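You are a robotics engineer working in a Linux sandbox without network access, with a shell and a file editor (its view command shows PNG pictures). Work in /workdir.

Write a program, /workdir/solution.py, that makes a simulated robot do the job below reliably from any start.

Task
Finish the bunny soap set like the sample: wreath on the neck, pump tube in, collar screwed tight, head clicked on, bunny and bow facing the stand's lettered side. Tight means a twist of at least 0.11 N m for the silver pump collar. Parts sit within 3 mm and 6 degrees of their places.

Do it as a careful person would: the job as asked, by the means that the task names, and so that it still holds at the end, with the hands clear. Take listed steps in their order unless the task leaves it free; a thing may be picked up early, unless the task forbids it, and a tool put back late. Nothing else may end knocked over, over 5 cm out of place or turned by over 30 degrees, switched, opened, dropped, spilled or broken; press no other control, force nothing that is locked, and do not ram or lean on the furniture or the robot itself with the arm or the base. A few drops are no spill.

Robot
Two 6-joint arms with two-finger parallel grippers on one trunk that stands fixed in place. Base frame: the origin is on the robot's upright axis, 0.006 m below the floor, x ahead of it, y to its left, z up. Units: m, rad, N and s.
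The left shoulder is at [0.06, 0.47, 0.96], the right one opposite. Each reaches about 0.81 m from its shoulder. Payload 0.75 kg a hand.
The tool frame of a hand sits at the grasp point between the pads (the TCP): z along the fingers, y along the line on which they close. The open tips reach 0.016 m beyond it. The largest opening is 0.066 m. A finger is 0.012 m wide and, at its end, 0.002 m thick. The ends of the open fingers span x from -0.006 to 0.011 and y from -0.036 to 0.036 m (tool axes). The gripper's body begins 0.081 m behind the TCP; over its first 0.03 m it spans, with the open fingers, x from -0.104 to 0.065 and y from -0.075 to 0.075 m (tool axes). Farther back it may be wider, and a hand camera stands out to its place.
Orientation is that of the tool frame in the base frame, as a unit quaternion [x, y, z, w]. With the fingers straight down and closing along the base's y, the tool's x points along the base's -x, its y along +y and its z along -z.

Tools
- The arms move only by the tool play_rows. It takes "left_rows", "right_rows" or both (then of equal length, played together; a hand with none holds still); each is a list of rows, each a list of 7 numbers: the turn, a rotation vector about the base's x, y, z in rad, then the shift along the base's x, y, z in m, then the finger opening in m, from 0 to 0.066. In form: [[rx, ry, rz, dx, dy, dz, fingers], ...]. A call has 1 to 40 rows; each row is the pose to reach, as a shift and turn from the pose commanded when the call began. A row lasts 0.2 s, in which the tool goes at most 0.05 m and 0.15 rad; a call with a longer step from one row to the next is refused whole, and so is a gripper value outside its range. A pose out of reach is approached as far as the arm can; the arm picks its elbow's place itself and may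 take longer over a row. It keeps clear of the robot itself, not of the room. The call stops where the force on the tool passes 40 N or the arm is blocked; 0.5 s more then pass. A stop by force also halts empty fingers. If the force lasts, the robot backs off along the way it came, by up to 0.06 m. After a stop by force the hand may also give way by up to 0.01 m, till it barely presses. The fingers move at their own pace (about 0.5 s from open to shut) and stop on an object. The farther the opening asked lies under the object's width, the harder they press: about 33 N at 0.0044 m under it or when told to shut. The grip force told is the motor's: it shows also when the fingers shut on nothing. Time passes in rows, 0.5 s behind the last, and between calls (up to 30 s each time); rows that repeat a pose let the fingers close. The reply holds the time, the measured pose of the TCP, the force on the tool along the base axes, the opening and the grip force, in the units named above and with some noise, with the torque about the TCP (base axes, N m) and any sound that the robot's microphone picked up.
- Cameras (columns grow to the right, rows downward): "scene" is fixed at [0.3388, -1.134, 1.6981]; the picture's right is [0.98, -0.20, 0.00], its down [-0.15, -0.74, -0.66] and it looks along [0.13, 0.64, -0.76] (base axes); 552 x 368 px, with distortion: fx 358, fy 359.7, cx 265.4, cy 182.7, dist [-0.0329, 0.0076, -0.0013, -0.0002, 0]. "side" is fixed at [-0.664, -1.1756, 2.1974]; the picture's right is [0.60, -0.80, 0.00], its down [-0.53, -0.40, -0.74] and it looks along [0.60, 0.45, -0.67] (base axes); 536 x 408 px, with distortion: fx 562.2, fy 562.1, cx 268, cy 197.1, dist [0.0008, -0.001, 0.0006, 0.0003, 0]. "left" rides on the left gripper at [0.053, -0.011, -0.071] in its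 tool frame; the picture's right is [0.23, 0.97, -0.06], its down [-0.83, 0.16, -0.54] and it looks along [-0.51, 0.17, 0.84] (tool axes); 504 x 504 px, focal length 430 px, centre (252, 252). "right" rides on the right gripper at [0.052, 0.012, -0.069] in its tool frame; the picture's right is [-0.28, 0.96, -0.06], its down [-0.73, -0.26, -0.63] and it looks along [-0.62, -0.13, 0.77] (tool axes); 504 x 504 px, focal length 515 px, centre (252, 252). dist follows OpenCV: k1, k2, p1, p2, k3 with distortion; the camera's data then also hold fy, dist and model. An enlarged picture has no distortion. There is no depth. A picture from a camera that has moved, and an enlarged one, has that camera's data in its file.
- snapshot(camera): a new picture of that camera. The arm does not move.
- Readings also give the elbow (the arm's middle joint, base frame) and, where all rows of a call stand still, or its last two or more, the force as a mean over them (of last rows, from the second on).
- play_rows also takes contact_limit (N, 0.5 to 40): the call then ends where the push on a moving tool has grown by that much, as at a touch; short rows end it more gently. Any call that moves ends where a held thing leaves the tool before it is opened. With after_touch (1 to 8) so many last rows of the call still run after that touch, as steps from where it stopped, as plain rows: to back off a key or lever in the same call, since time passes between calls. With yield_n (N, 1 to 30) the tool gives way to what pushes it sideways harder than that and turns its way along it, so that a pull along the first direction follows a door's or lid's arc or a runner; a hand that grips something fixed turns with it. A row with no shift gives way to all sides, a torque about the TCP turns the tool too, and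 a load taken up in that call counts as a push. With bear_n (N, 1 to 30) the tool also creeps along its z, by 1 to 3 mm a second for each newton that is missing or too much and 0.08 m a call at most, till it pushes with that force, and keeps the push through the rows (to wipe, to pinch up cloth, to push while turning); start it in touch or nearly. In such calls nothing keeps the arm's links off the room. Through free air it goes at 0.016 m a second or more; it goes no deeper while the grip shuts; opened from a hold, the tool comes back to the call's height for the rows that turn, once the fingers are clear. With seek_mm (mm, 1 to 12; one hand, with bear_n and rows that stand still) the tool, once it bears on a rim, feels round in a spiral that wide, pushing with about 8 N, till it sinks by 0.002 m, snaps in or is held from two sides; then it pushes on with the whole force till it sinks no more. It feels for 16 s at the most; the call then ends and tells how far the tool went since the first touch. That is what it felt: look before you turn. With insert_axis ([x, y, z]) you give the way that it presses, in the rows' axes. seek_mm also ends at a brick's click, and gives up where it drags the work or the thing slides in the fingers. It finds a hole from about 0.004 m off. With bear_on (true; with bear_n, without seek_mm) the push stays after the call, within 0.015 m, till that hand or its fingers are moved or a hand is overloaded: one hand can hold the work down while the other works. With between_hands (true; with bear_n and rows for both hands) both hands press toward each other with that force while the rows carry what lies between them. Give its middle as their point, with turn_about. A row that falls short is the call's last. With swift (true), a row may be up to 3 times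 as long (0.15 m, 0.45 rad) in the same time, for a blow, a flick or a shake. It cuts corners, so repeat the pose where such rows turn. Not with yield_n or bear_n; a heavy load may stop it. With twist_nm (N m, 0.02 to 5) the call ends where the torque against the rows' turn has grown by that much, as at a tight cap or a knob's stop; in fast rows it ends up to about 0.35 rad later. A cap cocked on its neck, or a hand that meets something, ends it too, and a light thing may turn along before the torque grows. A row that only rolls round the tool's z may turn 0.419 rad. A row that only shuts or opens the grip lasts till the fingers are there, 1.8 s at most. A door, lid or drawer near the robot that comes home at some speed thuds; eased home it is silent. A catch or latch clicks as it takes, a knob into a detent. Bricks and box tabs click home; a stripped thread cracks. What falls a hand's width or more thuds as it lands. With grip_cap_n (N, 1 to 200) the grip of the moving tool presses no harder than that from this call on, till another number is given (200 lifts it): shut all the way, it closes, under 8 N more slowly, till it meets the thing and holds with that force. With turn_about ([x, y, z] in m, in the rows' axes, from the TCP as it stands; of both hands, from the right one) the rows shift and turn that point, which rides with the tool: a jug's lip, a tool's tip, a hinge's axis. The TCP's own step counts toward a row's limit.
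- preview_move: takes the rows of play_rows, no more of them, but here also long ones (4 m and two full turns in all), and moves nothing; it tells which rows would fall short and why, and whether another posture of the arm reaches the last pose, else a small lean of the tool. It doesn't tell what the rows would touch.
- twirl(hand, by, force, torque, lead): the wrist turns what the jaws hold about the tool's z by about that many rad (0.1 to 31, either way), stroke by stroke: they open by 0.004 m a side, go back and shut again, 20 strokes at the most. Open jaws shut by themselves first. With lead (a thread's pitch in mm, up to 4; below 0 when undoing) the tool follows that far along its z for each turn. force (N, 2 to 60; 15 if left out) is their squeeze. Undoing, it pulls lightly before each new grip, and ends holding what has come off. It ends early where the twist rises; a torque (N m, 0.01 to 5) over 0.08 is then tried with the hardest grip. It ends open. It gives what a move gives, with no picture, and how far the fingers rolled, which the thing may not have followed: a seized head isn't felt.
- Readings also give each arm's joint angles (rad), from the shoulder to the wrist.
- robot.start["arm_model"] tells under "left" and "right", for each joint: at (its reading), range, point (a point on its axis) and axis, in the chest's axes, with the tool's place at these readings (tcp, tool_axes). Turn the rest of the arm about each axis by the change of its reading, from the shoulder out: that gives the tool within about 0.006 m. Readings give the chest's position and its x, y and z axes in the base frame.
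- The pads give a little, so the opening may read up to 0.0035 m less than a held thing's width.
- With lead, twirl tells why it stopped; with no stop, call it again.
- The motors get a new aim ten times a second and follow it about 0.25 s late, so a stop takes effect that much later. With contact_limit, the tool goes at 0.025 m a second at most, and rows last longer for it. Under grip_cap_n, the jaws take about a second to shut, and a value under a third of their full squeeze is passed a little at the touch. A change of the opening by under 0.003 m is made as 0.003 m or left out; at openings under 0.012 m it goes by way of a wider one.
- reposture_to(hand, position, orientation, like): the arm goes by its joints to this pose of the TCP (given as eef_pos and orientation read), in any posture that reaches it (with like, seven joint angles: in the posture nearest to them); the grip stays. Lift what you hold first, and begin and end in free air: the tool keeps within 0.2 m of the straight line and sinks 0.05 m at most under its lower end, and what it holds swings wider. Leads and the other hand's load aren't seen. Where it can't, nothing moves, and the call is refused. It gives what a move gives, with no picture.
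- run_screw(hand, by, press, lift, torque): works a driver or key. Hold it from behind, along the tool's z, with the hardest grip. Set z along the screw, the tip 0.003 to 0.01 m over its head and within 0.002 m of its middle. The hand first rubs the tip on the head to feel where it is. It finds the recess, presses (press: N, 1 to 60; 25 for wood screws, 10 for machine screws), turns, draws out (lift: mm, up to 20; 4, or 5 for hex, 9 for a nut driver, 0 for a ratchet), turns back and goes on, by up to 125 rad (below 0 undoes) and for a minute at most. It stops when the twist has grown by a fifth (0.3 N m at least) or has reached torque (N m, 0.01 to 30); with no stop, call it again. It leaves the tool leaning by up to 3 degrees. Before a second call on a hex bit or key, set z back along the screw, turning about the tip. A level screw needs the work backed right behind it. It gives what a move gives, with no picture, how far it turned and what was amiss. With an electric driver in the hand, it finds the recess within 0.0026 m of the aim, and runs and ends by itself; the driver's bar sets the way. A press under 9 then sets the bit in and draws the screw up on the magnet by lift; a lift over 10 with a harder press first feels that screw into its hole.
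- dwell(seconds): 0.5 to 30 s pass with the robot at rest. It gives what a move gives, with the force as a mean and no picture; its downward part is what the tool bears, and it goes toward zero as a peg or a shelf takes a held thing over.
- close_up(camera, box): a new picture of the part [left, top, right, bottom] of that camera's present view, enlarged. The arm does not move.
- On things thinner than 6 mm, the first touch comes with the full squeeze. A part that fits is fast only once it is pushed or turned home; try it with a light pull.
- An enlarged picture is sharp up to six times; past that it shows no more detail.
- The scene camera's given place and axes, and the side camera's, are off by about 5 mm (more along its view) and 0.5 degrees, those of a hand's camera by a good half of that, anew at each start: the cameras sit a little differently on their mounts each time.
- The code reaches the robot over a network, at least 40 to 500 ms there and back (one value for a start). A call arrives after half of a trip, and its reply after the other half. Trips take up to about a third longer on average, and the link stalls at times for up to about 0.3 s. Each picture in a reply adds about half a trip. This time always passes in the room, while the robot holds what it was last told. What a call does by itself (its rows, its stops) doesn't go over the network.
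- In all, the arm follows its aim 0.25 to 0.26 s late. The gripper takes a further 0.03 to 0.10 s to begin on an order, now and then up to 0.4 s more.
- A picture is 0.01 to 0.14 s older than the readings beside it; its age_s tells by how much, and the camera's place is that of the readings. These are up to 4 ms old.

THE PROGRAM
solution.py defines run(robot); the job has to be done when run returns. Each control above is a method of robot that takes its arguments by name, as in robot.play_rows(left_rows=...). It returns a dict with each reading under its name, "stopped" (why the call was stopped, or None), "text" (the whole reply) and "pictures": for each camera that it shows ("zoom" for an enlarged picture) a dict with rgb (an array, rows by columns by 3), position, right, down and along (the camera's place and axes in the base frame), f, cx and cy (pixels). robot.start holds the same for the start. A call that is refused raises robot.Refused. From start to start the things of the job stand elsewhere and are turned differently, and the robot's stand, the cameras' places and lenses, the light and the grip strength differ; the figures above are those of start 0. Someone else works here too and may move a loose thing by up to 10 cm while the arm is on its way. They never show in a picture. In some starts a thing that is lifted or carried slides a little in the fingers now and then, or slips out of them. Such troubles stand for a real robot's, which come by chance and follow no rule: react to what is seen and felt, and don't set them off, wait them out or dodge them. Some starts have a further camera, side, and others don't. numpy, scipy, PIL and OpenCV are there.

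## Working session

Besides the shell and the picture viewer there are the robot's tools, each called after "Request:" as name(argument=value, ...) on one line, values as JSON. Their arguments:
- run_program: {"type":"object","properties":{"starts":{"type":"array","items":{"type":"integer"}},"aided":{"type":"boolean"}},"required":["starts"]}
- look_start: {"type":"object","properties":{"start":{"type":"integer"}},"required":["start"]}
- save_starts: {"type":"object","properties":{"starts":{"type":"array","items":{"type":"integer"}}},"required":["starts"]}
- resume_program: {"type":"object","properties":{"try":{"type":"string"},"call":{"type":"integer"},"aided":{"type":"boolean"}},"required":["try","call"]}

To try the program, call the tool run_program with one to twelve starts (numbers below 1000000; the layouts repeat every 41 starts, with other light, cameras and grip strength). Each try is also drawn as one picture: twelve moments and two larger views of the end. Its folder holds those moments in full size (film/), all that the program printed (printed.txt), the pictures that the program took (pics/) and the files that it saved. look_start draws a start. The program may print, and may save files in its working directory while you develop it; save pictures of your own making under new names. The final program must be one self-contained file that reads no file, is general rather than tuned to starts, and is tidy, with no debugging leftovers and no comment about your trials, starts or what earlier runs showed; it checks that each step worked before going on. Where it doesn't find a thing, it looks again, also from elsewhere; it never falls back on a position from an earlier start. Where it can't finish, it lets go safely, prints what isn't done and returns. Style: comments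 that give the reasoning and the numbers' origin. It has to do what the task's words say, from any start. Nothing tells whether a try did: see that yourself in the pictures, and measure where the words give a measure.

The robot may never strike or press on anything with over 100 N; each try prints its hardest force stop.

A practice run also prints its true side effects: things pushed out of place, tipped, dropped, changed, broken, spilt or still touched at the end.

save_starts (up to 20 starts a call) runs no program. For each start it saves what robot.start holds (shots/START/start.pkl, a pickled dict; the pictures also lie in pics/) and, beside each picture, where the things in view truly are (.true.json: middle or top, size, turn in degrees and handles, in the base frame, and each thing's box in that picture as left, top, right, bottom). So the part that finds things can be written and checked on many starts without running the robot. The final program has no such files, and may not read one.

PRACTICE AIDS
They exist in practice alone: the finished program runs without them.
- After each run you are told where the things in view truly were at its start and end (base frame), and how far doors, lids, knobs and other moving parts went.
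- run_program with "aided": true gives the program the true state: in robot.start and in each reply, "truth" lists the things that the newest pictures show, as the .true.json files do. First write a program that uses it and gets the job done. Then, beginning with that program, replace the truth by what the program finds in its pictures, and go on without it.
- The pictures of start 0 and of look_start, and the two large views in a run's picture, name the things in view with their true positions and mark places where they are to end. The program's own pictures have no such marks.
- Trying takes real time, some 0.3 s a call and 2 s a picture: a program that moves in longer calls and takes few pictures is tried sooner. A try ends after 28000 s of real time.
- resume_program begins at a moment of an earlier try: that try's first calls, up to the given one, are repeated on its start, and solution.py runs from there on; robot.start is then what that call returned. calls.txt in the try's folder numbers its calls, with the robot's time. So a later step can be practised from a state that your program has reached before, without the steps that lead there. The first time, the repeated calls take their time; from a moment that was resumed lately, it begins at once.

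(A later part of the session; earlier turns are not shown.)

View /workdir/v/a.jpg

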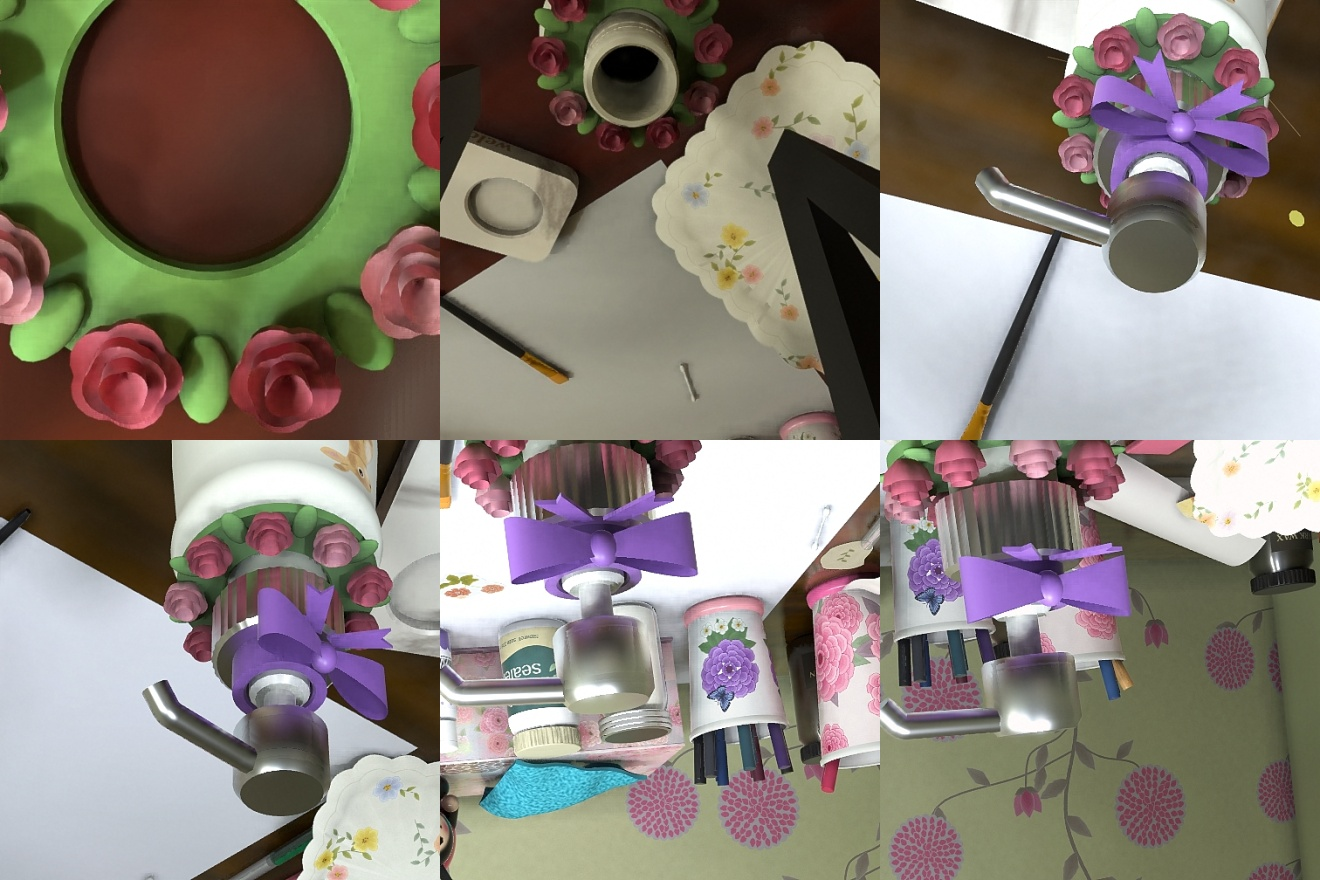

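```bash
cd /workdir && ls && wc -l src/*
```

```text
a1.py
a10.py
a2.py
a3.py
a4.py
a5.py
a6.py
a7.py
a8.py
a9.py
acc.py
ba.py
d.sh
dev.py
dist.py
e1.py
e2.py
e3.py
e4.py
e5.py
e6.py
f1.py
f2.py
f3.py
f4.py
f5.py
f6.py
fits.py
kinset.pkl
lay.py
lib.py
mock.py
mods.py
mont.py
par.json
pics
plot.py
runs
sheet.py
shots
shp.py
shp2.py
solution.py
src
start0
t1.py
v
x1.py
x2.py
x3.py
x4.py
x5.py
x6.py
x7.py
x8.py
x9.py
xlib.py
  202 src/a_geom.py
  103 src/b_parts.py
   65 src/c_kin.py
  150 src/d_belief.py
  259 src/e_vision.py
  270 src/f_motion.py
 1049 total
```

```bash
cd /workdir && cat src/a_geom.py src/b_parts.py
```

```text
import itertools
from functools import cached_property

import cv2
import numpy as np
from scipy.interpolate import PchipInterpolator
from scipy.linalg import block_diag
from scipy.spatial import ConvexHull, KDTree
from scipy.spatial.transform import Rotation

MM = 1e-3
DEG = np.pi / 180
UP = np.array([0., 0., 1.])
inv, norm = np.linalg.inv, np.linalg.norm


# ----------------------------------------------------------------------------------------------
# Poses (4 x 4 matrices)
# ----------------------------------------------------------------------------------------------

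def rot(vector):
    return cv2.Rodrigues(np.array(vector, float))[0]


def rotvec(R):
    axis = np.array([R[2, 1] - R[1, 2], R[0, 2] - R[2, 0], R[1, 0] - R[0, 1]]) / 2
    sin, cos = norm(axis), (R[0, 0] + R[1, 1] + R[2, 2] - 1) / 2
    if sin < 1e-6:
        return axis if cos > 0 else cv2.Rodrigues(np.array(R[:3, :3]))[0].ravel()
    return axis * np.arctan2(sin, cos) / sin


def pose(at=(0, 0, 0), turn=(0, 0, 0)):
    """`turn` is a rotation vector or a matrix."""
    T = np.eye(4)
    T[:3, :3] = turn if np.ndim(turn) == 2 else rot(turn)
    T[:3, 3] = at
    return T


def about_z(angle):
    return pose(turn=(0, 0, angle))


def about_y(angle):
    return pose(turn=(0, angle, 0))


def raised(T, height):
    return pose(UP * height) @ T


def moved(T, points):
    return np.asarray(points) @ T[:3, :3].T + T[:3, 3]


def wrap(angle, period=2 * np.pi):
    return (angle + period / 2) % period - period / 2


def yaw_of(T):
    return np.arctan2(T[1, 0] - T[0, 1], T[0, 0] + T[1, 1])


def tilt_of(T):
    return np.arccos(np.clip(T[2, 2], -1, 1))


def unit(v):
    return v / np.maximum(norm(v, axis=-1, keepdims=True), 1e-12)


def swing(a, b):
    """The smallest rotation that takes direction a to direction b."""
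    axis = np.cross(a, b)
    return rot(unit(axis) * np.arctan2(norm(axis), np.dot(a, b)))


def apart(A, B):
    """Turn and shift that lead from pose A to pose B, in the axes both are given in."""
    return np.r_[rotvec(B[:3, :3] @ A[:3, :3].T), B[:3, 3] - A[:3, 3]]


def stepped(T, step):
    return pose(T[:3, 3] + step[3:], rot(step[:3]) @ T[:3, :3])


# ----------------------------------------------------------------------------------------------
# Shapes, in mm at nominal size: origin in the middle of the foot, z up, the front toward -y
# ----------------------------------------------------------------------------------------------

def ring(r, z, x=0., y=0., ry=None):
    t = np.linspace(0, 2 * np.pi, 73)
    return np.c_[x + r * np.cos(t), y + (ry or r) * np.sin(t), np.full(len(t), z)]


def rounded(half_x, half_y, r, z):
    t = np.linspace(0, np.pi / 2, 10)
    arcs = [np.c_[sx * (half_x - r) + r * np.cos(t + k * np.pi / 2),
                  sy * (half_y - r) + r * np.sin(t + k * np.pi / 2), np.full(len(t), z)]
            for k, (sx, sy) in enumerate([(1, 1), (-1, 1), (-1, -1), (1, -1)])]
    return np.vstack(arcs + [arcs[0][:1]])


def smooth(profile):
    r, z = np.transpose(profile)
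    fine = np.interp(np.arange(0, len(z) - .99, 1 / 3), np.arange(len(z)), z)
    return np.c_[PchipInterpolator(z, r)(fine), fine]


SKIN = 0.2  # mm: an edge lies on its solid, and must not count as hidden by it


class Turned:
    """A convex solid of revolution from (radius, height) pairs; may be bored or oval."""

    def __init__(self, profile, bore=0., oval=1., place=np.eye(4)):
        self.r, self.z = np.array(profile, float).T
        self.bore, self.oval, self.back = bore, oval, inv(place)
        self.points = moved(place, np.vstack([ring(r, z, ry=r * oval) for r, z in profile]))

    def holds(self, points):
        x, y, z = np.moveaxis(moved(self.back, points), -1, 0)
        r = np.hypot(x, y / self.oval)
        within = r < np.interp(z, self.z, self.r, 0, 0) - SKIN
        return within & (r > self.bore + SKIN) if self.bore else within


class Block:
    def __init__(self, half_x, half_y, bottom, top, r=1.):
        self.core, self.r, self.z = np.array([half_x - r, half_y - r]), r, (bottom, top)
        self.points = np.vstack([rounded(half_x, half_y, r, z) for z in self.z])

    def holds(self, points):
        out = norm(np.maximum(abs(points[..., :2]) - self.core, 0), axis=-1)
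        return (out < self.r - SKIN) & (points[..., 2] > self.z[0]) & (points[..., 2] < self.z[1])


class Hull:
    """The convex solid round some points."""

    def __init__(self, *points):
        self.points = np.vstack(points)
        self.faces = np.unique(ConvexHull(self.points).equations.round(3), axis=0)

    def holds(self, points):
        return (points @ self.faces[:, :3].T + self.faces[:, 3]).max(-1) < -SKIN


class Shape:
    """Solids (their outlines show, and they hide what is behind) and sharp edges, each with a
    weight: 1 where the contrast is dependable, less where it comes and goes with the light."""

    def __init__(self, solids, edges=()):
        self.solids = [(s, *self.sphere(s.points)) for s, _ in solids]
        self.curves = [(s.points, w, True) for s, w in solids if w]
        self.curves += [(np.array(e, float), w, False) for e, w in edges]
        self.middle, self.radius = self.sphere(np.vstack([c[0] for c in self.curves]))

    @staticmethod
    def sphere(points):
        middle = (points.min(0) + points.max(0)) / 2
        return middle, norm(points - middle, axis=1).max()

    def outline(self, eye, count):
        """About `count` points, evenly spread as seen from `eye`: places, tangents, weights."""
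        toward = unit(self.middle - eye)
        side = unit(np.cross(toward, [.31, .77, .01]))
        axes = np.c_[side, np.cross(toward, side), toward]
        paths = []
        for points, weight, is_solid in self.curves:
            seen = (points - eye) @ axes
            flat = seen[:, :2] / np.maximum(seen[:, 2:], 1.)
            order = np.arange(len(points))
            if is_solid:
                order = cv2.convexHull(np.float32(flat * 1e3), returnPoints=False).ravel()
                order = np.r_[order, order[0]]
            run = np.r_[0, np.cumsum(norm(np.diff(flat[order], axis=0), axis=1) + 1e-12)]
            paths.append((points[order], run, weight))
        step = sum(run[-1] for _, run, _ in paths) / count
        rows = []
        for points, run, weight in paths:
            at = np.arange(step / 2, run[-1], step)
            k = np.searchsorted(run, at) - 1
            tangent = points[k + 1] - points[k]
            share = (at - run[k]) / (run[k + 1] - run[k])
            rows.append(np.c_[points[k] + tangent * share[:, None], tangent, 0 * at + weight])
        rows = np.vstack(rows)
        return rows[:, :3], rows[:, 3:6], rows[:, 6]

    def hides(self, points, eye):
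        hidden = np.zeros(len(points), bool)
        ray = unit(eye - points)
        for solid, middle, radius in self.solids:
            along = np.sum((middle - points) * ray, 1)
            chord = np.sqrt(np.maximum(radius ** 2 - np.sum((middle - points) ** 2, 1) + along ** 2, 0))
            near, far = np.maximum(along - chord, .3), along + chord
            test = (far > near) & ~hidden
            if test.any():
                t = near[test, None] + (far - near)[test, None] * np.linspace(0, 1, 36) ** 1.6
                hidden[test] = solid.holds(points[test, None] + ray[test, None] * t[..., None]).any(1)
        return hidden


# ----------------------------------------------------------------------------------------------
# The parts of this kind of set. The measures are photogrammetric, in mm at nominal size; one
# common factor, found in the pictures, gives the size of the set at hand.
# ----------------------------------------------------------------------------------------------

BELLY = smooth([(18.2, 18), (23.1, 26), (26.3, 34), (28.8, 42), (29.35, 50), (28.7, 62), (27.4, 75),
                (26.6, 86)])
# The bunny's outline on the unrolled belly: mm round from the front, and height.
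BUNNY = np.array([(-10, 53), (-8, 54.4), (-5.6, 54.8), (-7.2, 59.4), (-7.6, 64.8), (-10.6, 66),
                  (-11.2, 68.4), (-9.6, 73), (-7, 76.4), (-7.4, 79.4), (-10.2, 81.2), (-9.4, 83.8),
                  (-5.4, 85.4), (.4, 84.6), (3, 87.8), (7.4, 89), (5, 85), (10.8, 83.8), (9, 82),
                  (1.8, 81.4), (2.2, 75.4), (6, 69.4), (9, 64.4), (9.6, 58.4), (11.6, 56),
                  (9.8, 52.8), (1, 52), (-10, 53)])
BOTTLE_RECESS, SOAP_RECESS = -32., 34.  # along the stand
RECESS_FLOOR, STAND_TOP, PLINTH, NECK_TOP, HOLDER_TOP = 10., 16., 12., 126., 120.


def on_belly(around, z):
    r, angle = np.interp(z, BELLY[:, 1], BELLY[:, 0]), around / 29
    return np.stack([r * np.sin(angle), -r * np.cos(angle), z], -1)


def bow_loop(side, inner_z, outer_z):
    t = np.linspace(.15, np.pi - .15, 17)
    out = np.sin(t)
    return np.c_[side * 21.05 * out, -14 - .9 * out + 6.66 * np.cos(t) * out ** .87,
                 inner_z + (outer_z - inner_z) * out]


SHAPES = {
    'bottle': Shape(
        [(Turned(smooth([(19.8, 0), (21.8, 1.5), (22.2, 4), (21.7, 7), (20.7, 10), (18, 16)])), 1),
         (Turned(BELLY), 1),
         (Turned(smooth([(24, 88), (27.1, 91), (28.1, 94), (27.1, 97), (23.2, 100), (15.3, 103)])), 1),
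         (Turned([(12.6, 103.7), (12.6, NECK_TOP)], bore=10.4), 1)],
        [(ring(12.6, NECK_TOP), .5), (ring(10.4, NECK_TOP), 1.5)]),
    'wreath': Shape(
        [(Turned([(26.5, 0), (26.5, 2)], bore=13.65), 0), (Turned([(29, 2), (29, 9)], bore=19), 0)],
        [(ring(13.65, 2), 1), (ring(13.65, 0), .3)]),
    'tube': Shape(
        [(Turned([(12.2, 0), (12.2, 2)]), 1), (Turned([(7.4, 2), (7.4, 14.5), (5.85, 16)]), .5),
         (Turned([(3.8, 16), (3.8, 36), (2.75, 37)]), 1), (Turned([(7, -28), (7, 0)]), .3),
         (Turned([(2.5, -114), (2.5, -28)]), 1)],
        [(ring(12.2, 2), .3), (ring(7.4, 14.5), .3), (ring(3.8, 36), .3)]),
    'collar': Shape(
        [(Turned([(16.56, 0), (16.56, 14.8), (15.34, 16)], bore=8), .3)],
        [(ring(8, 16), 1), (ring(15.34, 16), 1), (ring(16.56, 14.8), .3)]),
    'bow': Shape(
        [(Turned([(11.56, 0), (11.56, 9)], bore=8.1), 1)]
        + [(Hull(bow_loop(side, 8.7, 14), bow_loop(side, 4.4, .1)), .7) for side in (-1, 1)],
        [(ring(8.1, 9), 1), (ring(11.56, 9), 1)] + [(bow_loop(side, 8.7, 14), .5) for side in (-1, 1)]),
    'head': Shape(
        [(Turned([(11.1, 0), (11.1, 15.3), (9.5, 17.7)]), .2),
         (Turned([(2.55, 10), (2.55, 36)], place=pose((0, 0, 14.9), (0, 92.4 * DEG, 0))), .6)],
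        [(ring(9.5, 17.7), 1)]),
    'soap': Shape(
        [(Turned(smooth([(20, 0), (23.7, 1.5), (25.1, 4), (25, 10), (25.1, 16), (22.9, 18.5), (22, 20)]),
                 oval=.709), 1)],
        [(ring(22, 20, ry=15.6), .3)]),
    'stand': Shape(
        [(Block(70.15, 38.15, 0, STAND_TOP, 12.4), .5)],
        [(rounded(70.15, 38.15, 12.4, STAND_TOP), 1), (ring(23.3, STAND_TOP, BOTTLE_RECESS), 1),
         (ring(26.5, STAND_TOP, SOAP_RECESS, ry=19.6), 1)]),
    'holder': Shape(
        [(Block(20.1, 20.1, 4, HOLDER_TOP, .3), 1), (Block(34, 34, 0, 3.2, .3), .3)],
        [(rounded(20.1, 20.1, .3, HOLDER_TOP), .5)]),
}


def drum(r, bottom, top, x=0.):
    return x, 0, r, r, r, bottom, top


# The room that each thing takes, for keeping clear of it. Boxes with rounded corners:
# middle x, y, half length, half width, corner radius, bottom, top.
BULK = {
    'bottle': [drum(22.2, 0, 26), drum(29.3, 26, 101), drum(12.6, 101, NECK_TOP)],
    'wreath': [drum(29.5, 0, 11)],
    'tube': [drum(12.2, 0, 2), drum(7.4, -30, 16), drum(3.8, -114, 37)],
    'collar': [drum(16.7, 0, 16)],
    'bow': [drum(11.6, 0, 9), (0, -14.5, 21, 4, 4, 0, 14)],
    'head': [drum(11.1, 0, 18), (22, 0, 19, 3, 3, 10, 18)],
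    'soap': [(0, 0, 25, 17.7, 17.7, 0, 20)],
    'stand': [(0, 0, 70, 38, 12, 0, STAND_TOP)],
    'holder': [(0, 0, 20, 20, 1, 0, HOLDER_TOP), (0, 0, 34, 34, 1, 0, 4)],
    'sample': [(0, 0, 75, 43, 8, 0, 43), drum(30, 0, 165, BOTTLE_RECESS), (-17, 0, 27, 12, 12, 0, 201)],
}


def finger(side, opening, z, extra=0.):
    """A finger's cross-section at the tool's z (mm): a wedge, 10 by 1.5 mm at its tip."""
    back = (16 - z) / 30
    return [(x, side * (opening / MM / 2 + y), z)
            for x in (-1.4 - 10.5 * back - extra, 8.6 + 5.7 * back + extra)
            for y in (2.9 * back - extra, 1.5 + min(13.8 * back, 22) + extra)]


def finger_shape(opening):
    """The outer 30 mm of both fingers. Their roots only serve to hide the cut."""
    return Shape([(Hull(finger(side, opening, a, extra), finger(side, opening, b, extra)), weight)
                  for side in (-1, 1) for a, b, extra, weight in [(16, -14, 0, 1), (-13, -40, 1, 0)]])
```

```bash
cd /workdir && cat src/c_kin.py src/d_belief.py
```

```text
# ----------------------------------------------------------------------------------------------
# The arms' geometry (from robot.start['arm_model'])
# ----------------------------------------------------------------------------------------------

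SIGN = {'left': -1, 'right': 1}  # the left arm counts its rolls the other way
SHOULDER = {side: np.array([.06, -sign * .47, .96]) for side, sign in SIGN.items()}
UPPER_ARM, CRANK, FOREARM, HAND = .30594, .1974, .3, .2
# The joints' ranges less a margin. The elbow and the wrist also stay clear of their straight
# positions, where a small step of the tool needs a large one of the joints.
LOWEST = np.array([-1.2, -.9, .56, -1.9, .3, -2.95])
HIGHEST = np.array([1.75, 1.19, 2.6, 1.9, 2.14, 2.95])


def links(side, q):
    """The elbow's and the wrist's place, and the tool's pose, at the joint angles q."""
    s = SIGN[side]
    out = np.array([np.cos(q[0]), s * np.sin(q[0]), 0])
    elbow = SHOULDER[side] + UPPER_ARM * (out * np.sin(q[1] + CRANK) + UP * np.cos(q[1] + CRANK))
    R = rot((0, 0, s * q[0])) @ rot((0, q[1] + q[2], 0))
    wrist = elbow + FOREARM * R[:, 2]
    R = R @ rot((0, 0, s * q[3])) @ rot((0, q[4], 0)) @ rot((0, 0, s * q[5]))
    return elbow, wrist, pose(wrist + HAND * R[:, 2], R)


def forward(side, q):
    return links(side, q)[2]


def inverse(side, T, bent=1):
    """The joint angles that give the tool's pose T, with the elbow up and the wrist bent down (1)
    or up (-1); None if it is too far."""
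    s = SIGN[side]
    wrist = T[:3, 3] - HAND * T[:3, 2] - SHOULDER[side]
    reach, heading = norm(wrist), np.arctan2(wrist[1], wrist[0])
    if not .1 < reach < UPPER_ARM + FOREARM:
        return None
    bend = np.arccos((reach ** 2 - UPPER_ARM ** 2 - FOREARM ** 2) / (2 * UPPER_ARM * FOREARM))
    lean = np.arccos(wrist[2] / reach) - np.arctan2(FOREARM * np.sin(bend), UPPER_ARM + FOREARM * np.cos(bend))
    R = (rot((0, 0, heading)) @ rot((0, lean + bend, 0))).T @ T[:3, :3]
    return np.array([s * heading, lean - CRANK, bend + CRANK, s * np.arctan2(bent * R[1, 2], bent * R[0, 2]),
                     bent * tilt_of(R), s * np.arctan2(bent * R[2, 1], -bent * R[2, 0])])


def arm_jacobian(side, q):
    T = forward(side, q)
    return np.transpose([apart(T, forward(side, q + step)) / 1e-5 for step in np.eye(6) * 1e-5])


class Posture:
    """What a reply tells of one arm."""

    def __init__(self, reply, side):
        self.side = side
        self.q = np.delete(np.array(reply[side + '_joint angles'], float), 2)  # the third is a dummy
        self.read = pose(reply[side + '_eef_pos'], Rotation.from_quat(reply[side + '_orientation']).as_matrix())
        self.finer = inv(forward(side, self.q)) @ self.read  # the pose is read finer than the joints
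        self.opening, self.squeeze = reply[side + '_opening'], reply[side + '_gripper_force']
        self.force, self.torque = np.array(reply[side + '_contact_force']), np.array(reply[side + '_wrist_torque'])


def camera_pose(picture):
    axes = np.transpose([picture['right'], picture['down'], picture['along']])
    return pose(picture['position'], Rotation.from_matrix(axes).as_matrix())


# ----------------------------------------------------------------------------------------------
# Where everything is: one Kalman filter for the things, the table and the arms' own errors
# ----------------------------------------------------------------------------------------------

def spread(tilt=0., turn=0., across=0., along=0.):
    """Standard deviations of a pose: degrees about x and y, about z; mm along x and y, along z."""
    return np.array([tilt * DEG, tilt * DEG, turn * DEG, across * MM, across * MM, along * MM])


def small(step):
    return pose(step[3:], step[:3])


class Belief:
    """The fits have about 1 mm of play, while the hands lie millimetres and degrees from their
    readings. So each arm gets a shifted base, joint offsets, a shifted camera and a `flex` that
    fades as it moves on; every picture of a known part corrects these along with the part."""

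    FLEX = spread(.07, .07, .25, .3)
    WORK = pose((.3, 0, .9))  # the base's error is counted about the middle of the work

    def __init__(self, start):
        self.x, self.P = np.zeros(0), np.zeros((0, 0))
        self.slots, self.parent, self.origin = {}, {}, {}
        self.postures = {side: Posture(start, side) for side in SIGN}
        self.mounts = {side: inv(self.postures[side].read) @ camera_pose(start['pictures'][side])
                       for side in SIGN}
        self.add('size', [.05], 1.)
        self.add('table', [.008], .76)
        for side in SIGN:
            self.add(side + ' base', spread(.6, .5, 5, 5))
            self.add(side + ' joints', [.015, .015, .02, .045, .045, .045])
            self.add(side + ' mount', spread(.2, .2, 3.2, 3.2))
            self.add(side + ' flex', self.FLEX)

    def __getitem__(self, name):
        return self.x[self.slots[name]]

    def add(self, name, sigma, value=0.):
        self.slots[name] = slice(len(self.x), len(self.x) + len(sigma))
        self.x = np.r_[self.x, np.full(len(sigma), value)]
        self.P = block_diag(self.P, np.diag(np.square(sigma)))

    @property
    def mm(self):
        """Metres per nominal millimetre of the parts."""
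        return self['size'][0] * MM

    @property
    def table(self):
        return self['table'][0]

    def up(self, height, x=0.):
        return pose((x * self.mm, 0, height * self.mm))

    def base(self, side):
        return self.WORK @ small(self[side + ' base']) @ pose(-self.WORK[:3, 3])

    def tool(self, posture):
        side = posture.side
        return (self.base(side) @ forward(side, posture.q + self[side + ' joints']) @ posture.finer
                @ small(self[side + ' flex']))

    def mount(self, side):
        return self.mounts[side] @ small(self[side + ' mount'])

    def camera(self, posture):
        return self.tool(posture) @ self.mount(posture.side)

    def where(self, name):
        """The true pose of a thing, of a hand ('left', 'right') or of the room (None)."""
        if name is None:
            return np.eye(4)
        if name in SIGN:
            return self.tool(self.postures[name])
        return self.where(self.parent[name]) @ self.origin[name] @ small(self[name])

    def between(self, frame, name):
        return inv(self.where(frame)) @ self.where(name)

    def riders(self, name):
        """All that rides on a thing or in a hand."""
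        direct = [other for other, parent in self.parent.items() if parent == name]
        return direct + [rider for other in direct for rider in self.riders(other)]

    def read(self, reply):
        for side in SIGN:
            before, self.postures[side] = self.postures[side], Posture(reply, side)
            keep = np.exp(-norm((self.postures[side].q - before.q) * [1, 1, 1, 1, 1, .4]))
            slot = self.slots[side + ' flex']
            self.x[slot] *= keep
            self.P[slot] *= keep
            self.P[:, slot] *= keep
            self.P[slot, slot] += np.diag(self.FLEX ** 2) * (1 - keep ** 2)

    def slope(self, function):
        """How function() changes with the state."""
        value, x, columns = function(), self.x, []
        for step in np.eye(len(x)) * 1e-6:
            self.x = x + step
            columns.append((function() - value) / 1e-6)
        self.x = x
        return np.transpose(columns)

    def put(self, name, parent, function, sigma=spread()):
        """From now on `name` rides on `parent`, at the pose function(), give or take sigma."""
        if name not in self.slots:
            self.add(name, spread())
        T, slot = function(), self.slots[name]
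        F = np.eye(len(self.x))
        F[slot] = self.slope(lambda: apart(np.eye(4), inv(T) @ function()))
        self.P = F @ self.P @ F.T
        self.x[slot], self.parent[name], self.origin[name] = 0, parent, T
        self.loosen(name, sigma)

    def hand_over(self, name, parent, sigma=spread()):
        self.put(name, parent, lambda: self.between(parent, name), sigma)

    def put_on_table(self, name, T, sigma):
        height = (T[2, 3] - self.table) / self.mm
        self.put(name, None, lambda: pose((*T[:2, 3], self.table + height * self.mm), T[:3, :3]), sigma)

    def loosen(self, name, sigma, about=None):
        """The thing may have moved by sigma, in its own axes or those of the pose `about`."""
        A = np.eye(4) if about is None else inv(self.where(name)) @ about
        R, slot = A[:3, :3], self.slots[name]
        G = np.block([[R, 0 * R], [np.cross(A[:3, 3], R.T).T, R]]) * sigma
        self.P[slot, slot] += G @ G.T

    def forget(self, name):
        self.parent.pop(name, None)

    def correct(self, slope, before, change, after):
        """Something with this slope and the covariance `before` was found off by `change`, and is
        now known with the covariance `after`."""
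        gain = np.linalg.solve(before, slope @ self.P).T
        self.x = self.x + gain @ change
        self.P = self.P - gain @ (before - after) @ gain.T
        self.P = (self.P + self.P.T) / 2

    def settle(self, function, sigma):
        """function() is known to be zero, give or take sigma."""
        slope, noise = self.slope(function), np.diag(np.square(sigma))
        self.correct(slope, slope @ self.P @ slope.T + noise, -function(), 0 * noise)

    def doubt(self, function):
        slope = self.slope(function)
        return np.sqrt(np.diag(slope @ self.P @ slope.T))
```

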